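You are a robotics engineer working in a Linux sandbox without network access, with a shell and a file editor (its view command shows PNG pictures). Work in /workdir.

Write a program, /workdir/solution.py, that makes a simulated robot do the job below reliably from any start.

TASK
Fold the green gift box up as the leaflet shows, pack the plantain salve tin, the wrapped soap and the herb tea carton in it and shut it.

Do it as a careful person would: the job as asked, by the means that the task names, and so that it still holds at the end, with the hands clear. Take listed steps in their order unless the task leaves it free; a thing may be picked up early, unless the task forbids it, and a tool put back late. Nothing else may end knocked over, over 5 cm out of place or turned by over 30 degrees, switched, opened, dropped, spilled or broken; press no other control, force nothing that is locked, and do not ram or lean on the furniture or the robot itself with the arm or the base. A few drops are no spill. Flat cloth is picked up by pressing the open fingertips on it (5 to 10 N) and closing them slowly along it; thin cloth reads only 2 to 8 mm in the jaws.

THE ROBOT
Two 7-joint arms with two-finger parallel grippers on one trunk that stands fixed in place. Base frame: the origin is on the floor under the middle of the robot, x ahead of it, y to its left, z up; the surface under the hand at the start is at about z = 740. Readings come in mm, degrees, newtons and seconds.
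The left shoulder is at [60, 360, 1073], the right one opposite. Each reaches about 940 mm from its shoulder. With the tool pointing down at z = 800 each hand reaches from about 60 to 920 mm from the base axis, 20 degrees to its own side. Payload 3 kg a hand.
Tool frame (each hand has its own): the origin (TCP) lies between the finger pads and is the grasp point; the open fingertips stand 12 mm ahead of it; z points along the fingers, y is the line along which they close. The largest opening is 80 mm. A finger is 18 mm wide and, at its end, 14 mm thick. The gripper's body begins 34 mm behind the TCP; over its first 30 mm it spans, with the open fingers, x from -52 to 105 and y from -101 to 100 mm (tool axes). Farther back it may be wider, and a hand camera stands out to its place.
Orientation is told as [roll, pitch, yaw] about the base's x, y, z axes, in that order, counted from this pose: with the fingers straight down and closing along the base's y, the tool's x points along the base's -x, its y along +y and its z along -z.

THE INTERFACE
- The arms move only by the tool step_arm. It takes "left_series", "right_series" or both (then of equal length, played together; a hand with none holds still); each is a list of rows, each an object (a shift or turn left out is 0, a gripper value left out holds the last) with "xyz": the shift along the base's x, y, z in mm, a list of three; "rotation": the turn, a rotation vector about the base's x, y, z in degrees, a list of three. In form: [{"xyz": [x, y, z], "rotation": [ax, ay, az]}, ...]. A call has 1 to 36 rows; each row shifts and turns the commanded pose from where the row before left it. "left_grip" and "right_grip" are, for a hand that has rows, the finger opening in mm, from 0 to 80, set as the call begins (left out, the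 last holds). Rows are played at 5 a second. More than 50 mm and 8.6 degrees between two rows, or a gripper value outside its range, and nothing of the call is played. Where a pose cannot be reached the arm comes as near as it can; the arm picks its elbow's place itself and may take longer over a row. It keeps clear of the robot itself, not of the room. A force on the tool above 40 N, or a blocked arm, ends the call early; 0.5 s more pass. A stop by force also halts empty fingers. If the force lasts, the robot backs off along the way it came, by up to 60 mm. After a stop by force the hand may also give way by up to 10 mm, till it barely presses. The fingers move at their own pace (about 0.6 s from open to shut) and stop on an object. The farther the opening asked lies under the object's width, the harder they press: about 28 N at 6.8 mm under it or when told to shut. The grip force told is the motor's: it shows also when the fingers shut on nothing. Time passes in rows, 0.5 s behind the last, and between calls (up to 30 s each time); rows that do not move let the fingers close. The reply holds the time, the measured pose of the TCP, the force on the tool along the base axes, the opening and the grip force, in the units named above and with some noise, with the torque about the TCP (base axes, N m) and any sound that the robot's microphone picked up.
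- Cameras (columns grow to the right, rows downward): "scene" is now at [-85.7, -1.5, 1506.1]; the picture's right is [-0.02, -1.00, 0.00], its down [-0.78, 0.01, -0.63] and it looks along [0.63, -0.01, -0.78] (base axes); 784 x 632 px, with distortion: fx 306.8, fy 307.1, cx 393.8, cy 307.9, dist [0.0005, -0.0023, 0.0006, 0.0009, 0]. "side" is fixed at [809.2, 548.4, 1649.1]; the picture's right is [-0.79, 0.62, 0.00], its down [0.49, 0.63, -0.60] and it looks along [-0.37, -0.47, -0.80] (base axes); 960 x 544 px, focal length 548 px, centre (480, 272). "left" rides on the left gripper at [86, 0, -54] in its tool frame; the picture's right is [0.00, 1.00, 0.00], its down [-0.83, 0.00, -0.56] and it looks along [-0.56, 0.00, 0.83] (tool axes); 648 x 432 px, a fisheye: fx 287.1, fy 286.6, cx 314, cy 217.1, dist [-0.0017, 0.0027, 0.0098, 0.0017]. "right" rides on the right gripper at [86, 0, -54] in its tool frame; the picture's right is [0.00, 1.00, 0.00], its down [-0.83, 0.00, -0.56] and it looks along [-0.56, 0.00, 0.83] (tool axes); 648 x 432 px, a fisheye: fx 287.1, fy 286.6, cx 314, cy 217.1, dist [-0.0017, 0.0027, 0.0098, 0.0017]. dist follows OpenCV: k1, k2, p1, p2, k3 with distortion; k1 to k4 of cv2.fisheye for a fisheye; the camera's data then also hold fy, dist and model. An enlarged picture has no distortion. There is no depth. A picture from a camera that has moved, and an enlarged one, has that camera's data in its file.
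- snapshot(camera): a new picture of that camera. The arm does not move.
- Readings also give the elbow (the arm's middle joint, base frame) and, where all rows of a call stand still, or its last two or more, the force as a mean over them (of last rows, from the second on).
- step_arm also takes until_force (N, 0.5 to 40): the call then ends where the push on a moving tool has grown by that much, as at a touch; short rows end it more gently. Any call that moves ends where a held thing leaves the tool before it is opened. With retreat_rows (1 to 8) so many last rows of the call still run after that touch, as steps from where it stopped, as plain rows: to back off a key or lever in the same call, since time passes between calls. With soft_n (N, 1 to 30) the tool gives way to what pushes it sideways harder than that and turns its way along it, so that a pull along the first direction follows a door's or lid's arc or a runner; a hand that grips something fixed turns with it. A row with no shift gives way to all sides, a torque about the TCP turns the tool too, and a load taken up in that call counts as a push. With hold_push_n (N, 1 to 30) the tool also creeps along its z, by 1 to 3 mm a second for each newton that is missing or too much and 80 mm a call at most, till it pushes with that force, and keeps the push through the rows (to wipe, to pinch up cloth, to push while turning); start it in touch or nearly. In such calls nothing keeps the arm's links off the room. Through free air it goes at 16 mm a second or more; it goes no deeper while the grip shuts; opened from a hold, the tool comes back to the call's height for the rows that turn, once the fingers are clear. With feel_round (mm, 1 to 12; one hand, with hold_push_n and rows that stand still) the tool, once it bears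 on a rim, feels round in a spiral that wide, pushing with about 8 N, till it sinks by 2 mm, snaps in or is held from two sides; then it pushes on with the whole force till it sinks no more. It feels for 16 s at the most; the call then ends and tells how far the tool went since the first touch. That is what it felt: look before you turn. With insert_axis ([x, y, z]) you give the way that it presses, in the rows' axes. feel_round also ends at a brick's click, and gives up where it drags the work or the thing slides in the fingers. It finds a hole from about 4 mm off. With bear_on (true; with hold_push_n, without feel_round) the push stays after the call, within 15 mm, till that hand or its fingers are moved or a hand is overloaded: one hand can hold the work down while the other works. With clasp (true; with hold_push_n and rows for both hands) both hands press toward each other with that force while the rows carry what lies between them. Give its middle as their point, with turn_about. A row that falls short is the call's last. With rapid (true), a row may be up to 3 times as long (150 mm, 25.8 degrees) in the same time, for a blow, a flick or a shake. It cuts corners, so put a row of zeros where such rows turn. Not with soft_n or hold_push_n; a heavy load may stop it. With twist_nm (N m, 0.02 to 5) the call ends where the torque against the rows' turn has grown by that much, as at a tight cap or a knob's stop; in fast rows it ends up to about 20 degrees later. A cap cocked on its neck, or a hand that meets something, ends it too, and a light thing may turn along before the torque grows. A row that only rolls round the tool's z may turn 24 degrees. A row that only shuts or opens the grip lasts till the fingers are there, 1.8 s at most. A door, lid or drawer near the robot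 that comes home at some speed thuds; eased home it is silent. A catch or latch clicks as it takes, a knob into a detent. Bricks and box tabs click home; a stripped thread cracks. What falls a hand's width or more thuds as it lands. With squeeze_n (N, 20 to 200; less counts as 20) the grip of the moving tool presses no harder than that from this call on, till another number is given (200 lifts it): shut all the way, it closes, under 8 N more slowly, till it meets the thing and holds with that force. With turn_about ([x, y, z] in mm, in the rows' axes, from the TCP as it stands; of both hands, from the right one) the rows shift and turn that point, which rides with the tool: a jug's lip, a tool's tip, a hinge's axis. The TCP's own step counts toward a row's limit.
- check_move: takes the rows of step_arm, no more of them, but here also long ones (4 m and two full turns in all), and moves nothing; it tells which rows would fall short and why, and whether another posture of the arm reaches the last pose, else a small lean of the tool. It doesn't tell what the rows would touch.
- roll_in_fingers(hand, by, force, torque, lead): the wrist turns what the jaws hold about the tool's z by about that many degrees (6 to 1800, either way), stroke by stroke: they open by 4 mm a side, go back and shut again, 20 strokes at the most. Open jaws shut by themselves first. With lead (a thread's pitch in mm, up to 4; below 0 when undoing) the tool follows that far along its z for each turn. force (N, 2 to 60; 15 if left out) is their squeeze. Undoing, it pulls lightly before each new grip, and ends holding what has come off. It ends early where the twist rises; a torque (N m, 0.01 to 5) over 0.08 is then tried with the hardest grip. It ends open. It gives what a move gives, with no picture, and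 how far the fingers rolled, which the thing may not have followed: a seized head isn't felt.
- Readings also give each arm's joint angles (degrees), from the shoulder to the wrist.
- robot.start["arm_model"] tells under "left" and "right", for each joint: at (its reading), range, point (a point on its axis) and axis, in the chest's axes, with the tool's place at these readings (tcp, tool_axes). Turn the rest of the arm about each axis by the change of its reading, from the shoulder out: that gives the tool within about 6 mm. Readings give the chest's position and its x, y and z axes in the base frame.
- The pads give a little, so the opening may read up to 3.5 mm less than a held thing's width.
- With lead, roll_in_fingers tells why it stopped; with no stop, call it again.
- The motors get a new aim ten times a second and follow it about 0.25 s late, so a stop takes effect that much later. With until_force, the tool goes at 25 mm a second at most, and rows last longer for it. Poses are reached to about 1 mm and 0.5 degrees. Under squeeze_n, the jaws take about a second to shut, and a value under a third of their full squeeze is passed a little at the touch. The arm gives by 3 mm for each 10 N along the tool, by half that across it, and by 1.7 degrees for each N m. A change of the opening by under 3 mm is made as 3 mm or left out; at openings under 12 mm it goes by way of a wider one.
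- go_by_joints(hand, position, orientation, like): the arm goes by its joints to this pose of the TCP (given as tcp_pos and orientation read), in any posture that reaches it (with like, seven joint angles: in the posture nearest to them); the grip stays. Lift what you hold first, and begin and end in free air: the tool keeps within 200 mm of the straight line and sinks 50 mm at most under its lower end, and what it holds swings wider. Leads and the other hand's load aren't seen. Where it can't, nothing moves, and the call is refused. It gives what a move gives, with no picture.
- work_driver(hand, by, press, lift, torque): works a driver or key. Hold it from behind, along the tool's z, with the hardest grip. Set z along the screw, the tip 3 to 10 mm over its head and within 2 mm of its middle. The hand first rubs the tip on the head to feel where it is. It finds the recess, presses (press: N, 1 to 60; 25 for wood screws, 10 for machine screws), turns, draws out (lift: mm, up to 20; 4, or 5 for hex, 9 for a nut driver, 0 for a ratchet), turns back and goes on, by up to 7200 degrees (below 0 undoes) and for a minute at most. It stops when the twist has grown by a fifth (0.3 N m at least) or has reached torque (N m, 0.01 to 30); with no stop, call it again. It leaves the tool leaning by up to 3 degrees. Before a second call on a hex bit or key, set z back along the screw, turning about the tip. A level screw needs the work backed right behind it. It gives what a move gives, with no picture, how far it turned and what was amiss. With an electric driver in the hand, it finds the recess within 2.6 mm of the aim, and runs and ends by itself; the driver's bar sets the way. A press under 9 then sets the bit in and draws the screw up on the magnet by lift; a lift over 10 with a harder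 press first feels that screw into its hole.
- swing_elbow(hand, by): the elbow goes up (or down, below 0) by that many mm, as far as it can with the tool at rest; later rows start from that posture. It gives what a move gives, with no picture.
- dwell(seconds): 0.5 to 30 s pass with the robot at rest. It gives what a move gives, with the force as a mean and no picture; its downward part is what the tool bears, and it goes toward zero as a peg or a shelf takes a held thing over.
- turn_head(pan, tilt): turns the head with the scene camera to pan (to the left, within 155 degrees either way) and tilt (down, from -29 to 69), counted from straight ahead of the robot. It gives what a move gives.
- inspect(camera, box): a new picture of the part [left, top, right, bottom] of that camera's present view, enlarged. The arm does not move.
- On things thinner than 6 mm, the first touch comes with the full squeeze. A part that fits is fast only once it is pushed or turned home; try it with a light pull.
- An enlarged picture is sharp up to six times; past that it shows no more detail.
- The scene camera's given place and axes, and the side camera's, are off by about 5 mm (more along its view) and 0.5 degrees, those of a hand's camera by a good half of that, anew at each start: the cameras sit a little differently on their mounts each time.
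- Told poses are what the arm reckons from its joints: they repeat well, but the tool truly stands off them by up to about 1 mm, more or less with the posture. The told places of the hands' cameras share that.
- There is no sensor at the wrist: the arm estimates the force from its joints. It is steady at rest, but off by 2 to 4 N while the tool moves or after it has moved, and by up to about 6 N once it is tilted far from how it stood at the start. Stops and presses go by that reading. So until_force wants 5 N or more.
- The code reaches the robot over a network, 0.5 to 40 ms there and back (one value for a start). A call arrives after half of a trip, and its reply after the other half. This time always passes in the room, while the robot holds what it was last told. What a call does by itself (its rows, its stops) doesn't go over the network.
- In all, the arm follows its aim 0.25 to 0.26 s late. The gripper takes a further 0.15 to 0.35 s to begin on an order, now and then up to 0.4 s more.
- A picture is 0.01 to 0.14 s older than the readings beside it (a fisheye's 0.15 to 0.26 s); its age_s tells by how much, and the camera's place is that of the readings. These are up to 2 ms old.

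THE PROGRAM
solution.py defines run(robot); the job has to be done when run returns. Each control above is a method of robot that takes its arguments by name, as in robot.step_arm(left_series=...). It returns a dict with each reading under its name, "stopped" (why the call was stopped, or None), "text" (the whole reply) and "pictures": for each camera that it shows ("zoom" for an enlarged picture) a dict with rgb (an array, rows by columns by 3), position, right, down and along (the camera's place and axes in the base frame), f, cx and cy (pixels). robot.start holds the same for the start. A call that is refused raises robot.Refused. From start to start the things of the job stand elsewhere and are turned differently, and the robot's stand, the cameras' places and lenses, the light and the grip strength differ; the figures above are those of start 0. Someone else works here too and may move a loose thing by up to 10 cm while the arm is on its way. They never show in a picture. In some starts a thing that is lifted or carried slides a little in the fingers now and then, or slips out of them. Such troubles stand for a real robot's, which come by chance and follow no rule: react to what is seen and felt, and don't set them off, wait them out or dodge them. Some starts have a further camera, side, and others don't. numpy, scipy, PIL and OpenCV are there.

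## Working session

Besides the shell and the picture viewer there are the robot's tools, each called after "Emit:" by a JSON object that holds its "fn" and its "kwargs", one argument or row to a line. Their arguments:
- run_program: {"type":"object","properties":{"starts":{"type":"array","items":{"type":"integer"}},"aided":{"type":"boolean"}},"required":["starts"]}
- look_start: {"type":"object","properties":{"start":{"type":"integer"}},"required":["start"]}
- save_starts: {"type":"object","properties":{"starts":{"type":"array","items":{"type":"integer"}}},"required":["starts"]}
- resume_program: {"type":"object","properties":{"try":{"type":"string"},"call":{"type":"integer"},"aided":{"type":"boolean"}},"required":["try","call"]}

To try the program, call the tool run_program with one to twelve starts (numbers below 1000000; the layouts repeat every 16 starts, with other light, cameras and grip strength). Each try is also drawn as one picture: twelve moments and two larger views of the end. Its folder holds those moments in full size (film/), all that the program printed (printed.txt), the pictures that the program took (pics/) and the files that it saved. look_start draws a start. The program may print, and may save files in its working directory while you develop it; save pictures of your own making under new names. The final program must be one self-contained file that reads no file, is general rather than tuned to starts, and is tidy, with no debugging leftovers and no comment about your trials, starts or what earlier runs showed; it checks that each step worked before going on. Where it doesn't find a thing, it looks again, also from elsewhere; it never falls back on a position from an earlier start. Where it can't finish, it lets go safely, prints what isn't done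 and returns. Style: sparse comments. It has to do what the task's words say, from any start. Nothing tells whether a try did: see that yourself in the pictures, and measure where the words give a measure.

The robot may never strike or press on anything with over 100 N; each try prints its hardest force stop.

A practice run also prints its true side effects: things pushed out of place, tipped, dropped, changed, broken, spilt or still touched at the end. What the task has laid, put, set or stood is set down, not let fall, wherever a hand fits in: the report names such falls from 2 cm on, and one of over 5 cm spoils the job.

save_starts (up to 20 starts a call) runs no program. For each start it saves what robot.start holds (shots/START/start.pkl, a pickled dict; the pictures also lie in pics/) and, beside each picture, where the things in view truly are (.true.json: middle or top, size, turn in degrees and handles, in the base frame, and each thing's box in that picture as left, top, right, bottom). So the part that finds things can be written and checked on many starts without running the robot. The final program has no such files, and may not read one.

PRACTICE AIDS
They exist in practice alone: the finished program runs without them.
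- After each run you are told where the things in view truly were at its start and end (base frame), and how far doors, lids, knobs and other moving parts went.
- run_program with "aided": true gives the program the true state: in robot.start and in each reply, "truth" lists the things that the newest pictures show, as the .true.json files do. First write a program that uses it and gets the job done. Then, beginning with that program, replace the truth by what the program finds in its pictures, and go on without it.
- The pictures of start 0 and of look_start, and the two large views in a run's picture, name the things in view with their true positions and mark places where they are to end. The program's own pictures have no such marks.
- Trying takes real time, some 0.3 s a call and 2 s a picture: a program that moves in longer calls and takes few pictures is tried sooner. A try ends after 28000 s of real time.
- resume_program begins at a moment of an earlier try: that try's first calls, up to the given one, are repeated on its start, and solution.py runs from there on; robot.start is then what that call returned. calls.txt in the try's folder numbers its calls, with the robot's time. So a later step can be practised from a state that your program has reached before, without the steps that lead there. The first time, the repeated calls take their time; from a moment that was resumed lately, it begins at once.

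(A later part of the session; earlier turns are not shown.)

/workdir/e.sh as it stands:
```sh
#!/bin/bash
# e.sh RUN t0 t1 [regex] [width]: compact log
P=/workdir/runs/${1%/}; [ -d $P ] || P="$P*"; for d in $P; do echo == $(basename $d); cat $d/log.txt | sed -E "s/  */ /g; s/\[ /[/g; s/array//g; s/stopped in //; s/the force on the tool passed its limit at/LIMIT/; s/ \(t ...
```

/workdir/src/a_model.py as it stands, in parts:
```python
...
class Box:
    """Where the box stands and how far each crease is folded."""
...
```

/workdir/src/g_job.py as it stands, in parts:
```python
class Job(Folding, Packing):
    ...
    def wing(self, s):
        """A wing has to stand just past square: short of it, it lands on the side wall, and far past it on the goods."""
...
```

Emit:
{"fn": "run_program", "kwargs": {
  "starts": [19,21,22,24,27,28,29,30,31],
  "aided": true
}}

```text
start 19: the program ran to its end; ended at 1094 s after 628 calls; force stops 0; side effects: none; picture: runs/079_start19/film.png
truly, at the start (base frame, mm): green gift box middle [644.0, 37.0, 741.0], turned 161.0 degrees; plantain salve tin middle [717.0, 247.0, 749.0], turned -151.0 degrees; green gift box inside top [643.0, 34.0, 743.0], turned 161.0 degrees; wrapped soap middle [510.0, 221.0, 749.0], turned 127.0 degrees; herb tea carton middle [749.0, -297.0, 749.0], turned 168.0 degrees; green gift box tuck flap middle [567.0, -186.0, 741.0], turned to -0.0 degrees (shut 90.0, open 0.0); green gift box right front ear middle [564.0, 150.0, 741.0], turned to -0.0 degrees (shut 90.0, open 0.0); green gift box lid middle [592.0, -114.0, 741.0], turned to -0.0 degrees (shut 90.0, open 0.0); green gift box left lid wing middle [688.0, -148.0, 741.0], turned to 0.0 degrees (shut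 90.0, open 0.0); green gift box right lid wing middle [494.0, -81.0, 741.0], turned to 0.0 degrees (shut 90.0, open 0.0); green gift box front wall middle [671.0, 114.0, 741.0], turned to 0.0 degrees (shut 90.0, open 0.0); green gift box right wall top middle [499.0, 88.0, 741.0], turned to 0.0 degrees (shut 90.0, open 0.0); green gift box right outer wall middle [529.0, 78.0, 741.0], turned to -0.0 degrees (shut 90.0, open 0.0); green gift box right inner wall middle [470.0, 98.0, 741.0], turned to 0.0 degrees (shut 90.0, open 0.0); green gift box back wall middle [618.0, -39.0, 741.0], turned to -0.0 degrees (shut 90.0, open 0.0); green gift box left back ear middle [725.0, -75.0, 741.0], turned to 0.0 degrees (shut 90.0, open 0.0)
truly, at the end (base frame, mm): green gift box middle [518.0, -7.0, 742.0], turned -92.0 degrees; plantain salve tin middle [517.0, -4.0, 752.0], turned -153.0 degrees; green gift box inside top [522.0, -7.0, 743.0], turned -92.0 degrees; wrapped soap middle [518.0, 48.0, 752.0], turned 175.0 degrees; herb tea carton middle [516.0, -62.0, 752.0], turned -179.0 degrees; green gift box right wall top middle [515.0, -97.0, 798.0], turned to 93.8 degrees (shut 90.0, open 0.0); green gift box left wall top middle [521.0, 83.0, 798.0], turned to 95.0 degrees (shut 90.0, open 0.0); green gift box right outer wall middle [515.0, -101.0, 770.0], turned to 89.5 degrees (shut 90.0, open 0.0); green gift box right front ear middle [485.0, -96.0, 769.0], turned to 89.4 degrees (shut 90.0, open 0.0); green gift box right inner wall middle [515.0, -94.0, 770.0], turned to 85.5 degrees (shut 90.0, open 0.0); green gift box right back ear middle [544.0, -98.0, 768.0], turned to 89.5 degrees (shut 90.0, open 0.0); green gift box right lid wing middle [516.0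, -88.0, 776.0], turned to 94.0 degrees (shut 90.0, open 0.0); green gift box left outer wall middle [521.0, 86.0, 770.0], turned to 89.6 degrees (shut 90.0, open 0.0); green gift box left front ear middle [491.0, 84.0, 769.0], turned to 89.4 degrees (shut 90.0, open 0.0); green gift box left inner wall middle [521.0, 80.0, 770.0], turned to 85.3 degrees (shut 90.0, open 0.0); green gift box left lid wing middle [521.0, 74.0, 776.0], turned to 92.0 degrees (shut 90.0, open 0.0)
truly, parts that move: green gift box tuck flap turns from 90 (shut) to 0 (open) degrees: -0 at the start, -0 to 106.5 on the way, 88.2 at the end; green gift box right front ear turns from 90 (shut) to 0 (open) degrees: -0 at the start, -12.7 to 130.6 on the way, 89.4 at the end; green gift box lid turns from 90 (shut) to 0 (open) degrees: -0 at the start, -2.7 to 91.3 on the way, 91.3 at the end; green gift box left lid wing turns from 90 (shut) to 0 (open) degrees: 0 at the start, 0 to 155.9 on the way, 92 at the end; green gift box right lid wing turns from 90 (shut) to 0 (open) degrees: 0 at the start, 0 to 161.2 on the way, 94 at the end; green gift box front wall turns from 90 (shut) to 0 (open) degrees: 0 at the start, 0 to 140.8 on the way, 89.2 at the end; green gift box right wall top turns from 90 (shut) to 0 (open) degrees: 0 at the start, 0 to 95.1 on the way, 93.8 at the end; green gift box right outer wall turns from 90 (shut) to 0 (open) degrees: -0 at the start, -0.5 to 90.5 on the way, 89.5 at the end

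start 21: the program ran to its end; ended at 1061 s after 611 calls; force stops 1, the hardest at 40 N; side effects: none; picture: runs/079_start21/film.png
truly, at the start (base frame, mm): green gift box middle [497.0, 36.0, 741.0], turned -107.0 degrees; plantain salve tin middle [661.0, 234.0, 749.0], turned 105.0 degrees; green gift box inside top [501.0, 35.0, 743.0], turned -107.0 degrees; wrapped soap middle [765.0, 247.0, 749.0], turned -108.0 degrees; herb tea carton middle [661.0, -198.0, 749.0], turned 42.0 degrees; green gift box right inner wall middle [444.0, -141.0, 741.0], turned to 0.0 degrees (shut 90.0, open 0.0); green gift box left front ear middle [454.0, 167.0, 741.0], turned to -0.0 degrees (shut 90.0, open 0.0); green gift box left wall top middle [542.0, 184.0, 741.0], turned to 0.0 degrees (shut 90.0, open 0.0); green gift box left inner wall middle [551.0, 214.0, 741.0], turned to 0.0 degrees (shut 90.0, open 0.0); green gift box right back ear middle [541.0, -95.0, 741.0], turned to 0.0 degrees (shut 90.0, open 0.0); green gift box left outer wall middle [533.0, 153.0, 741.0], turned to -0.0 degrees (shut 90.0, open 0.0); green gift box right wall top middle [453.0, -111.0, 741.0], turned to 0.0 degrees (shut 90.0, open 0.0); green gift box right lid wing middle [622.0, -109.0, 741.0], turned to 0.0 degrees (shut 90.0, open 0.0); green gift box right outer wall middle [462.0, -80.0, 741.0], turned to -0.0 degrees (shut 90.0, open 0.0); green gift box left back ear middle [606.0, 121.0, 741.0], turned to 0.0 degrees (shut 90.0, open 0.0); green gift box front wall middle [420.0, 60.0, 741.0], turned to -0.0 degrees (shut 90.0, open 0.0)
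truly, at the end (base frame, mm): green gift box middle [450.0, 2.0, 742.0], turned -87.0 degrees; plantain salve tin middle [451.0, 5.0, 752.0], turned 104.0 degrees; green gift box inside top [454.0, 2.0, 743.0], turned -87.0 degrees; wrapped soap middle [447.0, 55.0, 752.0], turned -179.0 degrees; herb tea carton middle [450.0, -52.0, 753.0], turned 5.0 degrees; green gift box left wall top middle [446.0, 92.0, 798.0], turned to 94.9 degrees (shut 90.0, open 0.0); green gift box right wall top middle [455.0, -88.0, 798.0], turned to 93.9 degrees (shut 90.0, open 0.0); green gift box left outer wall middle [446.0, 95.0, 770.0], turned to 89.6 degrees (shut 90.0, open 0.0); green gift box left back ear middle [475.0, 93.0, 768.0], turned to 89.5 degrees (shut 90.0, open 0.0); green gift box left lid wing middle [443.0, 81.0, 788.0], turned to 96.3 degrees (shut 90.0, open 0.0); green gift box right outer wall middle [455.0, -92.0, 770.0], turned to 89.5 degrees (shut 90.0, open 0.0); green gift box right lid wing middle [451.0, -78.0, 788.0], turned to 96.0 degrees (shut 90.0, open 0.0); green gift box left inner wall middle [446.0, 89.0, 770.0], turned to 85.1 degrees (shut 90.0, open 0.0); green gift box right back ear middle [484.0, -87.0, 768.0], turned to 89.5 degrees (shut 90.0, open 0.0); green gift box left front ear middle [416.0, 90.0, 769.0], turned to 89.4 degrees (shut 90.0, open 0.0); green gift box right front ear middle [425.0, -90.0, 769.0], turned to 89.5 degrees (shut 90.0, open 0.0)
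truly, parts that move: green gift box right inner wall turns from 90 (shut) to 0 (open) degrees: 0 at the start, 0 to 109 on the way, 85.4 at the end; green gift box left front ear turns from 90 (shut) to 0 (open) degrees: -0 at the start, -12.9 to 132.7 on the way, 89.4 at the end; green gift box left wall top turns from 90 (shut) to 0 (open) degrees: 0 at the start, 0 to 99.4 on the way, 94.9 at the end; green gift box left inner wall turns from 90 (shut) to 0 (open) degrees: 0 at the start, 0 to 103 on the way, 85.1 at the end; green gift box right back ear turns from 90 (shut) to 0 (open) degrees: 0 at the start, -36 to 140.2 on the way, 89.5 at the end; green gift box left outer wall turns from 90 (shut) to 0 (open) degrees: -0 at the start, -0.5 to 90.4 on the way, 89.6 at the end; green gift box right wall top turns from 90 (shut) to 0 (open) degrees: 0 at the start, 0 to 97.4 on the way, 93.9 at the end; green gift box right lid wing turns from 90 (shut) to 0 (open) degrees: 0 at the start, 0 to 162.6 on the way, 96 at the end
the lid does not stay shut ['shut:1277']

start 22: the program ran to its end; ended at 1023 s after 582 calls; force stops 3, the hardest at 40 N; side effects: none; picture: runs/079_start22/film.png
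truly, at the start (base frame, mm): green gift box middle [555.0, -118.0, 741.0], turned -67.0 degrees; plantain salve tin middle [521.0, 139.0, 749.0], turned -34.0 degrees; green gift box inside top [559.0, -116.0, 743.0], turned -67.0 degrees; wrapped soap middle [707.0, 159.0, 749.0], turned 163.0 degrees; herb tea carton middle [736.0, -338.0, 749.0], turned 9.0 degrees; green gift box right inner wall middle [628.0, -288.0, 741.0], turned to 0.0 degrees (shut 90.0, open 0.0); green gift box right front ear middle [526.0, -253.0, 741.0], turned to -0.0 degrees (shut 90.0, open 0.0); green gift box right wall top middle [616.0, -259.0, 741.0], turned to 0.0 degrees (shut 90.0, open 0.0); green gift box right outer wall middle [603.0, -230.0, 741.0], turned to -0.0 degrees (shut 90.0, open 0.0); green gift box left back ear middle [584.0, 17.0, 741.0], turned to 0.0 degrees (shut 90.0, open 0.0); green gift box left inner wall middle [482.0, 53.0, 741.0], turned to 0.0 degrees (shut 90.0, open 0.0); green gift box left lid wing middle [663.0, 40.0, 741.0], turned to 0.0 degrees (shut 90.0, open 0.0); green gift box left wall top middle [495.0, 24.0, 741.0], turned to 0.0 degrees (shut 90.0, open 0.0); green gift box left outer wall middle [507.0, -5.0, 741.0], turned to -0.0 degrees (shut 90.0, open 0.0); green gift box right back ear middle [673.0, -190.0, 741.0], turned to 0.0 degrees (shut 90.0, open 0.0); green gift box front wall middle [481.0, -149.0, 741.0], turned to -0.0 degrees (shut 90.0, open 0.0)
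truly, at the end (base frame, mm): green gift box middle [503.0, -1.0, 742.0], turned -89.0 degrees; plantain salve tin middle [505.0, 2.0, 752.0], turned -34.0 degrees; green gift box inside top [507.0, -1.0, 743.0], turned -89.0 degrees; wrapped soap middle [500.0, 54.0, 752.0], turned 178.0 degrees; herb tea carton middle [501.0, -54.0, 752.0], turned 4.0 degrees; green gift box right wall top middle [504.0, -91.0, 798.0], turned to 94.9 degrees (shut 90.0, open 0.0); green gift box left wall top middle [502.0, 89.0, 798.0], turned to 95.0 degrees (shut 90.0, open 0.0); green gift box right outer wall middle [504.0, -95.0, 770.0], turned to 89.6 degrees (shut 90.0, open 0.0); green gift box left outer wall middle [502.0, 92.0, 770.0], turned to 89.6 degrees (shut 90.0, open 0.0); green gift box right front ear middle [474.0, -92.0, 769.0], turned to 89.4 degrees (shut 90.0, open 0.0); green gift box right inner wall middle [504.0, -88.0, 770.0], turned to 85.3 degrees (shut 90.0, open 0.0); green gift box left front ear middle [472.0, 89.0, 769.0], turned to 89.4 degrees (shut 90.0, open 0.0); green gift box right back ear middle [533.0, -91.0, 768.0], turned to 89.5 degrees (shut 90.0, open 0.0); green gift box left inner wall middle [502.0, 86.0, 770.0], turned to 85.4 degrees (shut 90.0, open 0.0); green gift box right lid wing middle [505.0, -81.0, 776.0], turned to 96.1 degrees (shut 90.0, open 0.0); green gift box left lid wing middle [503.0, 81.0, 776.0], turned to 89.8 degrees (shut 90.0, open 0.0)
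truly, parts that move: green gift box right inner wall turns from 90 (shut) to 0 (open) degrees: 0 at the start, -0.1 to 111.2 on the way, 85.3 at the end; green gift box right front ear turns from 90 (shut) to 0 (open) degrees: -0 at the start, -16.9 to 129.5 on the way, 89.4 at the end; green gift box right wall top turns from 90 (shut) to 0 (open) degrees: 0 at the start, 0 to 98.5 on the way, 94.9 at the end; green gift box right outer wall turns from 90 (shut) to 0 (open) degrees: -0 at the start, -0 to 90.4 on the way, 89.6 at the end; green gift box left back ear turns from 90 (shut) to 0 (open) degrees: 0 at the start, -37.3 to 139.7 on the way, 89.5 at the end; green gift box left inner wall turns from 90 (shut) to 0 (open) degrees: 0 at the start, 0 to 109.7 on the way, 85.4 at the end; green gift box left lid wing turns from 90 (shut) to 0 (open) degrees: 0 at the start, -0.1 to 151.8 on the way, 89.8 at the end; green gift box left wall top turns from 90 (shut) to 0 (open) degrees: 0 at the start, -0.2 to 99.3 on the way, 95 at the end

start 24: the program ran to its end; ended at 997 s after 588 calls; force stops 0; side effects: none; picture: runs/079_start24/film.png
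truly, at the start (base frame, mm): green gift box middle [576.0, -23.0, 741.0], turned -99.0 degrees; plantain salve tin middle [526.0, 216.0, 749.0], turned -160.0 degrees; green gift box inside top [580.0, -24.0, 743.0], turned -99.0 degrees; wrapped soap middle [715.0, 296.0, 749.0], turned -158.0 degrees; herb tea carton middle [737.0, -326.0, 749.0], turned 3.0 degrees; green gift box right wall top middle [551.0, -175.0, 741.0], turned to 0.0 degrees (shut 90.0, open 0.0); green gift box right outer wall middle [556.0, -143.0, 741.0], turned to -0.0 degrees (shut 90.0, open 0.0); green gift box right inner wall middle [546.0, -206.0, 741.0], turned to 0.0 degrees (shut 90.0, open 0.0); green gift box right front ear middle [479.0, -121.0, 741.0], turned to -0.0 degrees (shut 90.0, open 0.0); green gift box right back ear middle [636.0, -147.0, 741.0], turned to 0.0 degrees (shut 90.0, open 0.0); green gift box left inner wall middle [606.0, 160.0, 741.0], turned to 0.0 degrees (shut 90.0, open 0.0); green gift box front wall middle [497.0, -10.0, 741.0], turned to -0.0 degrees (shut 90.0, open 0.0); green gift box back wall middle [656.0, -36.0, 741.0], turned to -0.0 degrees (shut 90.0, open 0.0); green gift box left wall top middle [601.0, 129.0, 741.0], turned to 0.0 degrees (shut 90.0, open 0.0); green gift box right lid wing middle [718.0, -151.0, 741.0], turned to 0.0 degrees (shut 90.0, open 0.0); green gift box left outer wall middle [596.0, 97.0, 741.0], turned to -0.0 degrees (shut 90.0, open 0.0)
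truly, at the end (base frame, mm): green gift box middle [510.0, -8.0, 742.0], turned -94.0 degrees; plantain salve tin middle [509.0, -6.0, 752.0], turned -163.0 degrees; green gift box inside top [514.0, -8.0, 743.0], turned -94.0 degrees; wrapped soap middle [513.0, 47.0, 752.0], turned 173.0 degrees; herb tea carton middle [505.0, -59.0, 753.0], turned -2.0 degrees; green gift box right wall top middle [503.0, -98.0, 798.0], turned to 93.6 degrees (shut 90.0, open 0.0); green gift box right outer wall middle [502.0, -101.0, 770.0], turned to 89.5 degrees (shut 90.0, open 0.0); green gift box left wall top middle [517.0, 82.0, 798.0], turned to 95.0 degrees (shut 90.0, open 0.0); green gift box right front ear middle [473.0, -95.0, 769.0], turned to 89.4 degrees (shut 90.0, open 0.0); green gift box right back ear middle [532.0, -100.0, 768.0], turned to 89.5 degrees (shut 90.0, open 0.0); green gift box right inner wall middle [503.0, -94.0, 770.0], turned to 85.7 degrees (shut 90.0, open 0.0); green gift box right lid wing middle [504.0, -88.0, 776.0], turned to 95.0 degrees (shut 90.0, open 0.0); green gift box left front ear middle [487.0, 84.0, 769.0], turned to 89.4 degrees (shut 90.0, open 0.0); green gift box left outer wall middle [517.0, 85.0, 770.0], turned to 89.6 degrees (shut 90.0, open 0.0); green gift box left inner wall middle [517.0, 79.0, 770.0], turned to 85.3 degrees (shut 90.0, open 0.0); green gift box left lid wing middle [517.0, 73.0, 776.0], turned to 92.2 degrees (shut 90.0, open 0.0)
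truly, parts that move: green gift box right wall top turns from 90 (shut) to 0 (open) degrees: 0 at the start, 0 to 94.9 on the way, 93.6 at the end; green gift box right outer wall turns from 90 (shut) to 0 (open) degrees: -0 at the start, -0.1 to 90.5 on the way, 89.5 at the end; green gift box right inner wall turns from 90 (shut) to 0 (open) degrees: 0 at the start, 0 to 112.6 on the way, 85.7 at the end; green gift box right front ear turns from 90 (shut) to 0 (open) degrees: -0 at the start, -11.5 to 132.9 on the way, 89.4 at the end; green gift box right back ear turns from 90 (shut) to 0 (open) degrees: 0 at the start, -18.9 to 133.1 on the way, 89.5 at the end; green gift box left inner wall turns from 90 (shut) to 0 (open) degrees: 0 at the start, 0 to 107.8 on the way, 85.3 at the end; green gift box front wall turns from 90 (shut) to 0 (open) degrees: -0 at the start, -0 to 140.3 on the way, 89.1 at the end; green gift box back wall turns from 90 (shut) to 0 (open) degrees: -0 at the start, -0 to 144.5 on the way, 91.3 at the end

start 27: the program ran to its end; ended at 1025 s after 573 calls; force stops 2, the hardest at 40 N; side effects: none; picture: runs/079_start27/film.png
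truly, at the start (base frame, mm): green gift box middle [458.0, -167.0, 741.0], turned 46.0 degrees; plantain salve tin middle [544.0, 318.0, 749.0], turned 81.0 degrees; green gift box inside top [455.0, -164.0, 743.0], turned 46.0 degrees; wrapped soap middle [504.0, 183.0, 749.0], turned -126.0 degrees; herb tea carton middle [500.0, -400.0, 749.0], turned 24.0 degrees; green gift box left front ear middle [436.0, -303.0, 741.0], turned to -0.0 degrees (shut 90.0, open 0.0); green gift box front wall middle [515.0, -223.0, 741.0], turned to -0.0 degrees (shut 90.0, open 0.0); green gift box left outer wall middle [372.0, -254.0, 741.0], turned to -0.0 degrees (shut 90.0, open 0.0); green gift box left wall top middle [350.0, -277.0, 741.0], turned to 0.0 degrees (shut 90.0, open 0.0); green gift box right inner wall middle [587.0, -34.0, 741.0], turned to 0.0 degrees (shut 90.0, open 0.0); green gift box left inner wall middle [328.0, -299.0, 741.0], turned to 0.0 degrees (shut 90.0, open 0.0); green gift box right back ear middle [480.0, -30.0, 741.0], turned to 0.0 degrees (shut 90.0, open 0.0); green gift box right front ear middle [594.0, -142.0, 741.0], turned to -0.0 degrees (shut 90.0, open 0.0); green gift box right lid wing middle [414.0, 19.0, 741.0], turned to 0.0 degrees (shut 90.0, open 0.0); green gift box right wall top middle [565.0, -57.0, 741.0], turned to 0.0 degrees (shut 90.0, open 0.0); green gift box right outer wall middle [543.0, -79.0, 741.0], turned to -0.0 degrees (shut 90.0, open 0.0)
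truly, at the end (base frame, mm): green gift box middle [442.0, -7.0, 742.0], turned -94.0 degrees; plantain salve tin middle [442.0, -7.0, 752.0], turned 80.0 degrees; green gift box inside top [446.0, -8.0, 743.0], turned -94.0 degrees; wrapped soap middle [444.0, 46.0, 752.0], turned 174.0 degrees; herb tea carton middle [435.0, -62.0, 752.0], turned -2.0 degrees; green gift box right wall top middle [436.0, -98.0, 798.0], turned to 94.0 degrees (shut 90.0, open 0.0); green gift box left wall top middle [448.0, 83.0, 798.0], turned to 95.0 degrees (shut 90.0, open 0.0); green gift box right outer wall middle [436.0, -101.0, 770.0], turned to 89.5 degrees (shut 90.0, open 0.0); green gift box right back ear middle [465.0, -99.0, 768.0], turned to 89.5 degrees (shut 90.0, open 0.0); green gift box right inner wall middle [436.0, -94.0, 770.0], turned to 85.3 degrees (shut 90.0, open 0.0); green gift box right lid wing middle [438.0, -88.0, 776.0], turned to 94.4 degrees (shut 90.0, open 0.0); green gift box right front ear middle [406.0, -96.0, 769.0], turned to 89.4 degrees (shut 90.0, open 0.0); green gift box left outer wall middle [448.0, 86.0, 770.0], turned to 89.6 degrees (shut 90.0, open 0.0); green gift box left back ear middle [477.0, 81.0, 768.0], turned to 89.5 degrees (shut 90.0, open 0.0); green gift box left inner wall middle [447.0, 79.0, 770.0], turned to 85.4 degrees (shut 90.0, open 0.0); green gift box left front ear middle [418.0, 84.0, 769.0], turned to 89.4 degrees (shut 90.0, open 0.0)
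truly, parts that move: green gift box left front ear turns from 90 (shut) to 0 (open) degrees: -0 at the start, -13 to 132 on the way, 89.4 at the end; green gift box front wall turns from 90 (shut) to 0 (open) degrees: -0 at the start, -0 to 141 on the way, 89.1 at the end; green gift box left outer wall turns from 90 (shut) to 0 (open) degrees: -0 at the start, -0 to 90.4 on the way, 89.6 at the end; green gift box left wall top turns from 90 (shut) to 0 (open) degrees: 0 at the start, -0.1 to 99.3 on the way, 95 at the end; green gift box right inner wall turns from 90 (shut) to 0 (open) degrees: 0 at the start, 0 to 116.8 on the way, 85.3 at the end; green gift box left inner wall turns from 90 (shut) to 0 (open) degrees: 0 at the start, 0 to 106.7 on the way, 85.4 at the end; green gift box right back ear turns from 90 (shut) to 0 (open) degrees: 0 at the start, -16.2 to 133.3 on the way, 89.5 at the end; green gift box right front ear turns from 90 (shut) to 0 (open) degrees: -0 at the start, -13 to 134.2 on the way, 89.4 at the end

start 28: the program ran to its end; ended at 961 s after 568 calls; force stops 4, the hardest at 44 N; side effects: none; picture: runs/079_start28/film.png
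truly, at the start (base frame, mm): green gift box middle [707.0, -9.0, 741.0], turned 63.0 degrees; plantain salve tin middle [510.0, 262.0, 749.0], turned -156.0 degrees; green gift box inside top [703.0, -7.0, 743.0], turned 63.0 degrees; wrapped soap middle [648.0, 229.0, 749.0], turned -41.0 degrees; herb tea carton middle [570.0, -288.0, 749.0], turned 111.0 degrees; green gift box tuck flap middle [497.0, 99.0, 741.0], turned to -0.0 degrees (shut 90.0, open 0.0); green gift box right lid wing middle [611.0, 156.0, 741.0], turned to 0.0 degrees (shut 90.0, open 0.0); green gift box left inner wall middle [622.0, -174.0, 741.0], turned to 0.0 degrees (shut 90.0, open 0.0); green gift box left wall top middle [636.0, -146.0, 741.0], turned to 0.0 degrees (shut 90.0, open 0.0); green gift box lid middle [564.0, 65.0, 741.0], turned to -0.0 degrees (shut 90.0, open 0.0); green gift box left outer wall middle [651.0, -117.0, 741.0], turned to -0.0 degrees (shut 90.0, open 0.0); green gift box left front ear middle [726.0, -146.0, 741.0], turned to -0.0 degrees (shut 90.0, open 0.0); green gift box right back ear middle [688.0, 128.0, 741.0], turned to 0.0 degrees (shut 90.0, open 0.0); green gift box back wall middle [634.0, 28.0, 741.0], turned to -0.0 degrees (shut 90.0, open 0.0); green gift box left back ear middle [584.0, -73.0, 741.0], turned to 0.0 degrees (shut 90.0, open 0.0); green gift box left lid wing middle [517.0, -27.0, 741.0], turned to 0.0 degrees (shut 90.0, open 0.0)
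truly, at the end (base frame, mm): green gift box middle [531.0, 3.0, 741.0], turned -88.0 degrees; plantain salve tin middle [532.0, 3.0, 752.0], turned -159.0 degrees; green gift box inside top [535.0, 3.0, 743.0], turned -88.0 degrees; wrapped soap middle [528.0, 51.0, 752.0], turned -1.0 degrees; herb tea carton middle [531.0, -50.0, 752.0], turned 4.0 degrees; green gift box left wall top middle [529.0, 94.0, 798.0], turned to 94.2 degrees (shut 90.0, open 0.0); green gift box right wall top middle [534.0, -87.0, 798.0], turned to 93.8 degrees (shut 90.0, open 0.0); green gift box left lid wing middle [526.0, 85.0, 787.0], turned to 90.1 degrees (shut 90.0, open 0.0); green gift box left outer wall middle [528.0, 97.0, 770.0], turned to 89.5 degrees (shut 90.0, open 0.0); green gift box left front ear middle [499.0, 93.0, 769.0], turned to 89.5 degrees (shut 90.0, open 0.0); green gift box right lid wing middle [530.0, -79.0, 787.0], turned to 90.5 degrees (shut 90.0, open 0.0); green gift box right front ear middle [504.0, -88.0, 769.0], turned to 89.5 degrees (shut 90.0, open 0.0); green gift box right outer wall middle [534.0, -90.0, 770.0], turned to 89.5 degrees (shut 90.0, open 0.0); green gift box left inner wall middle [529.0, 90.0, 770.0], turned to 85.1 degrees (shut 90.0, open 0.0); green gift box left back ear middle [558.0, 94.0, 768.0], turned to 89.5 degrees (shut 90.0, open 0.0); green gift box right inner wall middle [533.0, -83.0, 770.0], turned to 85.5 degrees (shut 90.0, open 0.0)
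truly, parts that move: green gift box tuck flap turns from 90 (shut) to 0 (open) degrees: -0 at the start, -0 to 108.4 on the way, 99 at the end; green gift box right lid wing turns from 90 (shut) to 0 (open) degrees: 0 at the start, 0 to 153.3 on the way, 90.5 at the end; green gift box left inner wall turns from 90 (shut) to 0 (open) degrees: 0 at the start, 0 to 107.1 on the way, 85.1 at the end; green gift box left wall top turns from 90 (shut) to 0 (open) degrees: 0 at the start, -0.2 to 99.4 on the way, 94.2 at the end; green gift box lid turns from 90 (shut) to 0 (open) degrees: -0 at the start, -2.2 to 79.2 on the way, 78.6 at the end; green gift box left outer wall turns from 90 (shut) to 0 (open) degrees: -0 at the start, -0 to 90.4 on the way, 89.5 at the end; green gift box left front ear turns from 90 (shut) to 0 (open) degrees: -0 at the start, -14.9 to 130 on the way, 89.5 at the end; green gift box right back ear turns from 90 (shut) to 0 (open) degrees: 0 at the start, -16.7 to 135.3 on the way, 89.4 at the end
the lid does not stay shut ['shut:1277']

start 29: the program ran to its end; ended at 1123 s after 644 calls; force stops 3, the hardest at 40 N; side effects: none; picture: runs/079_start29/film.png
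truly, at the start (base frame, mm): green gift box middle [504.0, -92.0, 741.0], turned -52.0 degrees; plantain salve tin middle [573.0, 215.0, 749.0], turned 123.0 degrees; green gift box inside top [508.0, -90.0, 743.0], turned -52.0 degrees; wrapped soap middle [699.0, 197.0, 749.0], turned -63.0 degrees; herb tea carton middle [424.0, -301.0, 749.0], turned 173.0 degrees; green gift box right front ear middle [512.0, -230.0, 741.0], turned to -0.0 degrees (shut 90.0, open 0.0); green gift box left lid wing middle [567.0, 88.0, 741.0], turned to 0.0 degrees (shut 90.0, open 0.0); green gift box front wall middle [441.0, -142.0, 741.0], turned to 0.0 degrees (shut 90.0, open 0.0); green gift box tuck flap middle [690.0, 54.0, 741.0], turned to -0.0 degrees (shut 90.0, open 0.0); green gift box right outer wall middle [580.0, -188.0, 741.0], turned to -0.0 degrees (shut 90.0, open 0.0); green gift box right wall top middle [600.0, -213.0, 741.0], turned to 0.0 degrees (shut 90.0, open 0.0); green gift box lid middle [631.0, 7.0, 741.0], turned to -0.0 degrees (shut 90.0, open 0.0); green gift box left back ear middle [497.0, 45.0, 741.0], turned to 0.0 degrees (shut 90.0, open 0.0); green gift box right inner wall middle [619.0, -238.0, 741.0], turned to 0.0 degrees (shut 90.0, open 0.0); green gift box back wall middle [568.0, -42.0, 741.0], turned to -0.0 degrees (shut 90.0, open 0.0); green gift box left front ear middle [372.0, -53.0, 741.0], turned to -0.0 degrees (shut 90.0, open 0.0)
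truly, at the end (base frame, mm): green gift box middle [446.0, -10.0, 741.0], turned -97.0 degrees; plantain salve tin middle [447.0, -7.0, 752.0], turned 124.0 degrees; green gift box inside top [450.0, -11.0, 743.0], turned -97.0 degrees; wrapped soap middle [453.0, 41.0, 752.0], turned -10.0 degrees; herb tea carton middle [439.0, -58.0, 752.0], turned 176.0 degrees; green gift box right wall top middle [436.0, -100.0, 798.0], turned to 93.8 degrees (shut 90.0, open 0.0); green gift box right back ear middle [465.0, -103.0, 768.0], turned to 89.5 degrees (shut 90.0, open 0.0); green gift box right outer wall middle [436.0, -103.0, 770.0], turned to 89.5 degrees (shut 90.0, open 0.0); green gift box left wall top middle [457.0, 79.0, 798.0], turned to 94.9 degrees (shut 90.0, open 0.0); green gift box right lid wing middle [434.0, -87.0, 789.0], turned to 102.0 degrees (shut 90.0, open 0.0); green gift box right inner wall middle [437.0, -96.0, 770.0], turned to 85.5 degrees (shut 90.0, open 0.0); green gift box right front ear middle [407.0, -96.0, 769.0], turned to 89.5 degrees (shut 90.0, open 0.0); green gift box left outer wall middle [457.0, 83.0, 770.0], turned to 89.6 degrees (shut 90.0, open 0.0); green gift box left lid wing middle [452.0, 70.0, 788.0], turned to 94.5 degrees (shut 90.0, open 0.0); green gift box left front ear middle [427.0, 83.0, 769.0], turned to 89.5 degrees (shut 90.0, open 0.0); green gift box left inner wall middle [456.0, 76.0, 770.0], turned to 85.3 degrees (shut 90.0, open 0.0)
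truly, parts that move: green gift box right front ear turns from 90 (shut) to 0 (open) degrees: -0 at the start, -10.3 to 134.9 on the way, 89.5 at the end; green gift box left lid wing turns from 90 (shut) to 0 (open) degrees: 0 at the start, 0 to 159.2 on the way, 94.5 at the end; green gift box front wall turns from 90 (shut) to 0 (open) degrees: 0 at the start, 0 to 139.7 on the way, 89.6 at the end; green gift box tuck flap turns from 90 (shut) to 0 (open) degrees: -0 at the start, -0 to 109.2 on the way, 99.7 at the end; green gift box right outer wall turns from 90 (shut) to 0 (open) degrees: -0 at the start, -0.4 to 90.4 on the way, 89.5 at the end; green gift box right wall top turns from 90 (shut) to 0 (open) degrees: 0 at the start, 0 to 95.1 on the way, 93.8 at the end; green gift box lid turns from 90 (shut) to 0 (open) degrees: -0 at the start, -0 to 78.1 on the way, 77.6 at the end; green gift box left back ear turns from 90 (shut) to 0 (open) degrees: 0 at the start, -28.8 to 138.2 on the way, 89.5 at the end
the lid does not stay shut ['shut:1277']

start 30: the program ran to its end; ended at 996 s after 575 calls; force stops 0; side effects: none; picture: runs/079_start30/film.png
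truly, at the start (base frame, mm): green gift box middle [547.0, -97.0, 741.0], turned -109.0 degrees; plantain salve tin middle [524.0, 192.0, 749.0], turned 2.0 degrees; green gift box inside top [551.0, -98.0, 743.0], turned -109.0 degrees; wrapped soap middle [680.0, 127.0, 749.0], turned 22.0 degrees; herb tea carton middle [584.0, -406.0, 749.0], turned 92.0 degrees; green gift box left inner wall middle [609.0, 77.0, 741.0], turned to 0.0 degrees (shut 90.0, open 0.0); green gift box left wall top middle [598.0, 48.0, 741.0], turned to 0.0 degrees (shut 90.0, open 0.0); green gift box left front ear middle [509.0, 36.0, 741.0], turned to -0.0 degrees (shut 90.0, open 0.0); green gift box left outer wall middle [587.0, 18.0, 741.0], turned to -0.0 degrees (shut 90.0, open 0.0); green gift box left back ear middle [659.0, -17.0, 741.0], turned to 0.0 degrees (shut 90.0, open 0.0); green gift box right lid wing middle [664.0, -248.0, 741.0], turned to 0.0 degrees (shut 90.0, open 0.0); green gift box right back ear middle [584.0, -230.0, 741.0], turned to 0.0 degrees (shut 90.0, open 0.0); green gift box front wall middle [471.0, -70.0, 741.0], turned to 0.0 degrees (shut 90.0, open 0.0); green gift box right wall top middle [495.0, -242.0, 741.0], turned to 0.0 degrees (shut 90.0, open 0.0); green gift box right inner wall middle [485.0, -272.0, 741.0], turned to 0.0 degrees (shut 90.0, open 0.0); green gift box right outer wall middle [506.0, -212.0, 741.0], turned to -0.0 degrees (shut 90.0, open 0.0)
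truly, at the end (base frame, mm): green gift box middle [451.0, -4.0, 742.0], turned -94.0 degrees; plantain salve tin middle [450.0, 0.0, 752.0], turned 3.0 degrees; green gift box inside top [455.0, -4.0, 743.0], turned -94.0 degrees; wrapped soap middle [453.0, 50.0, 752.0], turned -6.0 degrees; herb tea carton middle [447.0, -48.0, 752.0], turned -2.0 degrees; green gift box right wall top middle [445.0, -94.0, 798.0], turned to 93.8 degrees (shut 90.0, open 0.0); green gift box left wall top middle [457.0, 86.0, 798.0], turned to 94.9 degrees (shut 90.0, open 0.0); green gift box right outer wall middle [445.0, -97.0, 770.0], turned to 89.5 degrees (shut 90.0, open 0.0); green gift box right back ear middle [474.0, -96.0, 768.0], turned to 89.5 degrees (shut 90.0, open 0.0); green gift box right lid wing middle [443.0, -82.0, 787.0], turned to 99.3 degrees (shut 90.0, open 0.0); green gift box right inner wall middle [445.0, -90.0, 770.0], turned to 85.4 degrees (shut 90.0, open 0.0); green gift box left outer wall middle [457.0, 90.0, 770.0], turned to 89.6 degrees (shut 90.0, open 0.0); green gift box left lid wing middle [454.0, 77.0, 787.0], turned to 94.4 degrees (shut 90.0, open 0.0); green gift box right front ear middle [415.0, -92.0, 769.0], turned to 89.5 degrees (shut 90.0, open 0.0); green gift box left back ear middle [486.0, 84.0, 768.0], turned to 89.5 degrees (shut 90.0, open 0.0); green gift box left front ear middle [428.0, 88.0, 769.0], turned to 89.5 degrees (shut 90.0, open 0.0)
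truly, parts that move: green gift box left inner wall turns from 90 (shut) to 0 (open) degrees: 0 at the start, 0 to 106.8 on the way, 85.3 at the end; green gift box left wall top turns from 90 (shut) to 0 (open) degrees: 0 at the start, -0.1 to 99.4 on the way, 94.9 at the end; green gift box left front ear turns from 90 (shut) to 0 (open) degrees: -0 at the start, -12.3 to 131.1 on the way, 89.5 at the end; green gift box left outer wall turns from 90 (shut) to 0 (open) degrees: -0 at the start, -0.3 to 90.4 on the way, 89.6 at the end; green gift box left back ear turns from 90 (shut) to 0 (open) degrees: 0 at the start, -29.9 to 136.6 on the way, 89.5 at the end; green gift box right lid wing turns from 90 (shut) to 0 (open) degrees: 0 at the start, 0 to 166.5 on the way, 99.3 at the end; green gift box right back ear turns from 90 (shut) to 0 (open) degrees: 0 at the start, -29.9 to 136.8 on the way, 89.5 at the end; green gift box front wall turns from 90 (shut) to 0 (open) degrees: 0 at the start, 0 to 140.7 on the way, 89.7 at the end
the lid does not stay shut ['shut:1277']

start 31: the program ran to its end; ended at 1018 s after 591 calls; force stops 1, the hardest at 40 N; side effects: none; picture: runs/079_start31/film.png
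truly, at the start (base frame, mm): green gift box middle [611.0, -10.0, 741.0], turned -89.0 degrees; plantain salve tin middle [721.0, 208.0, 749.0], turned -94.0 degrees; green gift box inside top [615.0, -10.0, 743.0], turned -89.0 degrees; wrapped soap middle [591.0, 286.0, 749.0], turned 25.0 degrees; herb tea carton middle [736.0, -393.0, 749.0], turned -177.0 degrees; green gift box right inner wall middle [615.0, -196.0, 741.0], turned to 0.0 degrees (shut 90.0, open 0.0); green gift box right wall top middle [614.0, -164.0, 741.0], turned to 0.0 degrees (shut 90.0, open 0.0); green gift box right outer wall middle [613.0, -132.0, 741.0], turned to -0.0 degrees (shut 90.0, open 0.0); green gift box right front ear middle [534.0, -125.0, 741.0], turned to -0.0 degrees (shut 90.0, open 0.0); green gift box right back ear middle [693.0, -122.0, 741.0], turned to 0.0 degrees (shut 90.0, open 0.0); green gift box left front ear middle [529.0, 101.0, 741.0], turned to -0.0 degrees (shut 90.0, open 0.0); green gift box left inner wall middle [607.0, 175.0, 741.0], turned to 0.0 degrees (shut 90.0, open 0.0); green gift box right lid wing middle [774.0, -110.0, 741.0], turned to 0.0 degrees (shut 90.0, open 0.0); green gift box left wall top middle [608.0, 143.0, 741.0], turned to 0.0 degrees (shut 90.0, open 0.0); green gift box left outer wall middle [608.0, 112.0, 741.0], turned to -0.0 degrees (shut 90.0, open 0.0); green gift box front wall middle [530.0, -12.0, 741.0], turned to -0.0 degrees (shut 90.0, open 0.0)
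truly, at the end (base frame, mm): green gift box middle [572.0, -6.0, 742.0], turned -95.0 degrees; plantain salve tin middle [572.0, -4.0, 752.0], turned -98.0 degrees; green gift box inside top [576.0, -7.0, 743.0], turned -95.0 degrees; wrapped soap middle [576.0, 45.0, 752.0], turned -7.0 degrees; herb tea carton middle [566.0, -52.0, 752.0], turned 177.0 degrees; green gift box right wall top middle [564.0, -96.0, 798.0], turned to 93.9 degrees (shut 90.0, open 0.0); green gift box right outer wall middle [563.0, -100.0, 770.0], turned to 89.5 degrees (shut 90.0, open 0.0); green gift box right front ear middle [534.0, -93.0, 769.0], turned to 89.5 degrees (shut 90.0, open 0.0); green gift box right lid wing middle [562.0, -85.0, 787.0], turned to 99.1 degrees (shut 90.0, open 0.0); green gift box left wall top middle [581.0, 83.0, 798.0], turned to 94.9 degrees (shut 90.0, open 0.0); green gift box right inner wall middle [564.0, -92.0, 770.0], turned to 85.3 degrees (shut 90.0, open 0.0); green gift box right back ear middle [593.0, -99.0, 768.0], turned to 89.5 degrees (shut 90.0, open 0.0); green gift box left front ear middle [551.0, 86.0, 769.0], turned to 89.5 degrees (shut 90.0, open 0.0); green gift box left outer wall middle [581.0, 87.0, 770.0], turned to 89.6 degrees (shut 90.0, open 0.0); green gift box left lid wing middle [577.0, 73.0, 787.0], turned to 95.9 degrees (shut 90.0, open 0.0); green gift box left inner wall middle [580.0, 80.0, 770.0], turned to 85.1 degrees (shut 90.0, open 0.0)
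truly, parts that move: green gift box right inner wall turns from 90 (shut) to 0 (open) degrees: 0 at the start, 0 to 110.6 on the way, 85.3 at the end; green gift box right wall top turns from 90 (shut) to 0 (open) degrees: 0 at the start, 0 to 95.1 on the way, 93.9 at the end; green gift box right outer wall turns from 90 (shut) to 0 (open) degrees: -0 at the start, -0 to 90.4 on the way, 89.5 at the end; green gift box right front ear turns from 90 (shut) to 0 (open) degrees: -0 at the start, -10.6 to 132.7 on the way, 89.5 at the end; green gift box right back ear turns from 90 (shut) to 0 (open) degrees: 0 at the start, -28.6 to 135.3 on the way, 89.5 at the end; green gift box left front ear turns from 90 (shut) to 0 (open) degrees: -0 at the start, -10.6 to 129.7 on the way, 89.5 at the end; green gift box left inner wall turns from 90 (shut) to 0 (open) degrees: 0 at the start, 0 to 106.8 on the way, 85.1 at the end; green gift box right lid wing turns from 90 (shut) to 0 (open) degrees: 0 at the start, 0 to 166.6 on the way, 99.1 at the end
the lid does not stay shut ['shut:1277']
```

```bash
cd /workdir && cat > w.sh <<'E'
#!/bin/bash
for d in /workdir/runs/$1*; do echo -n "$(basename $d): "; grep -E "wing held|wing[LR]=[0-9]+/" $d/log.txt | grep -vE "lid=[0-9][0-9]" | sed -E 's/.*wing held: (.) p\[ *([^ ]*) +([^ ]*) [^]]*\].* g[0-9.]+ (.*) box.*/H(y\3 \4)/; s/.*Box.*\] (.*)/\1/; s/(inner|top|tuck|outer)[LR]?=[0-9\/]+ ?//g; s/wing//g' | tr '\n' '|' | cut -c1-330; echo; grep -h "# in" $d/log.txt | tail -1 | sed -E 's/  +/ /g; s/\[ /[/g'; done
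E
chmod +x w.sh; ./w.sh 079; for s in 21 22 28; do ./e.sh 079_start$s 0 2000 . 200 | tail -10 | grep -v fail ; done
```

```text
079_start19: H(y68.7 R=150 lid=-1)|lid=0 R=89/88|H(y72.6 R=160 lid=-2)|lid=0 R=94/95|lid=4 R=94/95|H(y65.1 L=146 lid=-1 )|lid=2 L=88/86 R=95/95 |H(y72. L=155 lid=-3)|lid=1 L=95/92 R=95/95 |

 # in soap[-55 -1 12]-3/0 tin[-3 -1 12]0/0 carton[54 -2 12]3/0
079_start21: H(y65.5 R=148 lid=0)|lid=3 R=88/88|H(y70.5 R=161)|lid=3 R=96/96|lid=7 R=96/96|H(y64.3 L=147 lid=1 )|lid=4 L=88/87 R=96/96 |H(y69.3 L=161)|lid=4 L=91/96 R=97/96 |

 # in soap[-56 -1 12]-1/0 tin[-3 1 12]-0/0 carton[53 -3 12]3/0
079_start22: H(y65.2 R=149 lid=2)|lid=3 R=88/88|H(y70. R=164 lid=1)|lid=3 R=95/98|lid=7 R=98/98|H(y64.2 L=152 lid=2 )|lid=5 L=91/90 R=98/98 |

 # in soap[-55 -2 12]-3/0 tin[-3 2 12]-0/0 carton[53 -2 12]3/0
079_start24: H(y68.1 R=151 lid=0)|lid=2 R=90/89|H(y70. R=159 lid=0)|lid=1 R=93/95|lid=6 R=93/95|H(y64.5 L=146 lid=1 )|lid=4 L=87/86 R=93/95|H(y69.8 L=157)|lid=4 L=95/93 R=93/95 |

 # in soap[-55 -1 12]-3/0 tin[-2 0 12]0/0 carton[51 -1 12]2/0
079_start27: H(y69.9 R=148 lid=-3)|lid=-1 R=88/87|H(y74.3 R=161 lid=-3)|lid=-1 R=94/96|lid=4 R=94/95|H(y66.4 L=148 lid=-2 )|lid=1 L=89/88 R=94/95 |H(y71.6 L=157 lid=-3)|lid=1 L=95/94 R=94/95 |

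 # in soap[-54 -1 12]-2/0 tin[-2 1 12]0/0 carton[53 -2 12]2/0
079_start28: H(y69.4 R=153 lid=-2)|lid=-0 R=90/90|lid=5 R=91/90|H(y66.6 L=152 lid=-2 )|lid=6 L=92/90 R=91/90 |

 # in soap[-53 -2 12]-2/0 tin[0 1 12]0/0 carton[53 -3 12]3/0
079_start29: H(y64.6 R=150 lid=2)|lid=4 R=90/89|H(y68.3 R=162 lid=2)|lid=4 R=90/97|H(y70.3 R=166 lid=1)|lid=3 R=90/100|H(y71.8 R=170 lid=1)|lid=4 R=92/102|lid=7 R=92/102|H(y63.5 L=149 lid=1 )|lid=6 L=90/88 R=92/102 |H(y66.8 L=158)|lid=5 L=96/94 R=92/102 |

 # in soap[-54 0 12]-4/0 tin[-3 0 12]-0/0 carton[52 -3 12]2/0
079_start30: H(y65. R=143 lid=2)|lid=3 R=85/84|H(y73.4 R=166 lid=0)|lid=3 R=94/99|lid=6 R=95/99|H(y64.1 L=147 lid=1 )|lid=5 L=87/87 R=95/99 |H(y68.7 L=160)|lid=4 L=96/95 R=95/99 |

 # in soap[-55 -1 12]-3/0 tin[-2 0 12]0/0 carton[51 -1 12]2/0
079_start31: H(y65.6 R=147 lid=1)|lid=3 R=87/87|H(y71.7 R=162)|lid=3 R=90/96|H(y73.2 R=166 lid=0)|lid=3 R=91/99|lid=7 R=91/99|H(y64.3 L=148 lid=1 )|lid=5 L=88/87 R=91/99 |H(y68.5 L=161)|lid=4 L=97/96 R=91/99 |

 # in soap[-51 0 12]-1/0 tin[0 -1 12]0/0 carton[53 -2 12]3/0
[990] wing held: l p[-58.3 69.3 113.7] e[-0.6 -0.8 0.5] F[-1.1 -4.9 0.3] g50.2 wingL=161 box[-0.2 -1.2 1. ] yaw0.2 tilt0
[1002.5] #115 Box(451.2,1.6,-87.4) sh0.86 [1.2 -0.4 -0.4] lid=4 tuck=48 wingL=91/96 innerL=90/85 wingR=97/96 topR=90/95 innerR=90/85
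[1025] lid 68: r p[-0.4 -25.7 79.4] e[-0.4 -1.3 2.6] F[2.4 -1.8 2.6] g40.8 tuck=112 wingL=96 lid=63 box[-0.5 -1.2 1. ] yaw0.4 tilt0
[1027.2] ! ['shut_lid:1021'] row 5 (right hand): the held thing left the tool
[1031] pressed: r p[-0.4 -32.8 70.5] e[-0.4 5.2 15.3] F[6.6 0.3 34.1] g39.8 tuck=100 lid=78 box[-0.5 -1.2 1. ] yaw0.4 tilt0
[1050.7] #118 Box(451.0,2.0,-87.4) sh0.94 [1. 0. -0.4] lid=40 tuck=55 wingL=96/96 topL=90/95 innerL=90/85 wingR=101/96 innerR=90/85
[1061.3] #119 Box(451.0,2.0,-87.4) sh0.67 [1. 0. -0.4] lid=82/77 tuck=82/100 wingL=90/96 topL=90/95 innerL=90/85 wingR=90/96
the lid does not stay shut ['shut:1277']
[904] tuck 90: r p[52.4 37.7 163.3] e[0.4 -0.3 1.3] F[0.2 2.5 4. ] g49.6 wingR=98 topL=94 tuck=94 lid=11 box[1.1 -1.2 1. ] yaw-1.2 tilt0
[920.9] #101 Box(503.4,-0.4,-89.0) sh0.91 [1.4 0.6 -0. ] lid=7 tuck=51 innerL=90/86 wingR=98/98
[939] wing 90: l p[-84.9 44.5 108. ] e[-0.4 -0.3 -0.3] F[-2.1 -2.7 1.8] g50.0 topR=95 wingL=90 innerR=85 box[0.5 -1.4 2. ] yaw0.0 tilt0
[950] wing held: l p[-59.5 64.2 113. ] e[-0. -0.1 0.1] F[-1. -2.8 2. ] g50.0 wingL=152 lid=2 tuck=54 box[0.5 -0.4 2. ] yaw0.0 tilt0
[962.6] #104 Box(504.1,-0.6,-88.9) sh0.89 [1.1 0.4 0.1] lid=5 tuck=51 wingL=91/90 innerL=90/86 wingR=98/98 topR=90/95 innerR=90/85
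[987] lid 68: r p[-0.1 -26.5 81.1] e[-0.1 -2.1 4.2] F[1.5 -3.6 6.1] g40.8 topL=95 wingL=90 tuck=108 lid=64 box[0.3 -1.1 1. ] yaw-0.1 tilt0
[988.6] ! ['shut_lid:1021'] row 4 (right hand): the held thing left the tool
[993] pressed: r p[-0.3 -37.6 57.6] e[-0.3 0.4 2.4] F[1.1 2.8 4.7] g40.0 lid=91 tuck=88 wingR=96 back=91 box[0.3 -1.1 1. ] yaw-0.1 tilt0
[1012.4] #107 Box(504.0,-1.0,-89.2) sh0.96 [1. 0. -0.2] lid=137 tuck=90 wingL=91/90 topL=90/95 innerL=90/85 wingR=98 topR=90/95 innerR=90/85
[1022.7] #108 Box(504.0,-1.0,-89.2) sh0.77 [1. 0. -0.2] lid=90/91 tuck=90/88 topL=90/95 innerL=90/85 wingR=90/96
[911.6] ! ['shut_lid:1019'] row 6 (right hand): LIMIT 44 N (the reading
[916.5] ! ['shut_lid:1019'] row 8 (right hand): LIMIT 43 N (the reading
[926] lid 68: r p[-0.3 -27.3 78.4] e[-0.3 -2.9 1.6] F[-1. -3.4 6. ] g40.3 wingL=92 tuck=108 lid=67 topR=94 box[0. -1.2 1. ] yaw0.1 tilt0
[927.4] ! ['shut_lid:1021'] row 4 (right hand): the held thing left the tool
[932] pressed: r p[-0.5 -33.2 70.9] e[-0.5 4.8 15.7] F[6. -1.5 33.5] g39.0 wingL=98 tuck=100 lid=78 box[0. -1.2 1. ] yaw0.1 tilt0
[950.9] #110 Box(532.4,3.9,-88.0) sh0.92 [1.4 0.9 -0. ] lid=44 tuck=52 wingL=135/90 topL=90/94 innerL=90/85 wingR=76/90 innerR=90/86
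[961.3] #111 Box(532.4,3.9,-88.0) sh0.52 [1.4 0.9 -0. ] lid=82/79 tuck=82/99 topL=90/94 innerL=90/85
the lid does not stay shut ['shut:1277']
```

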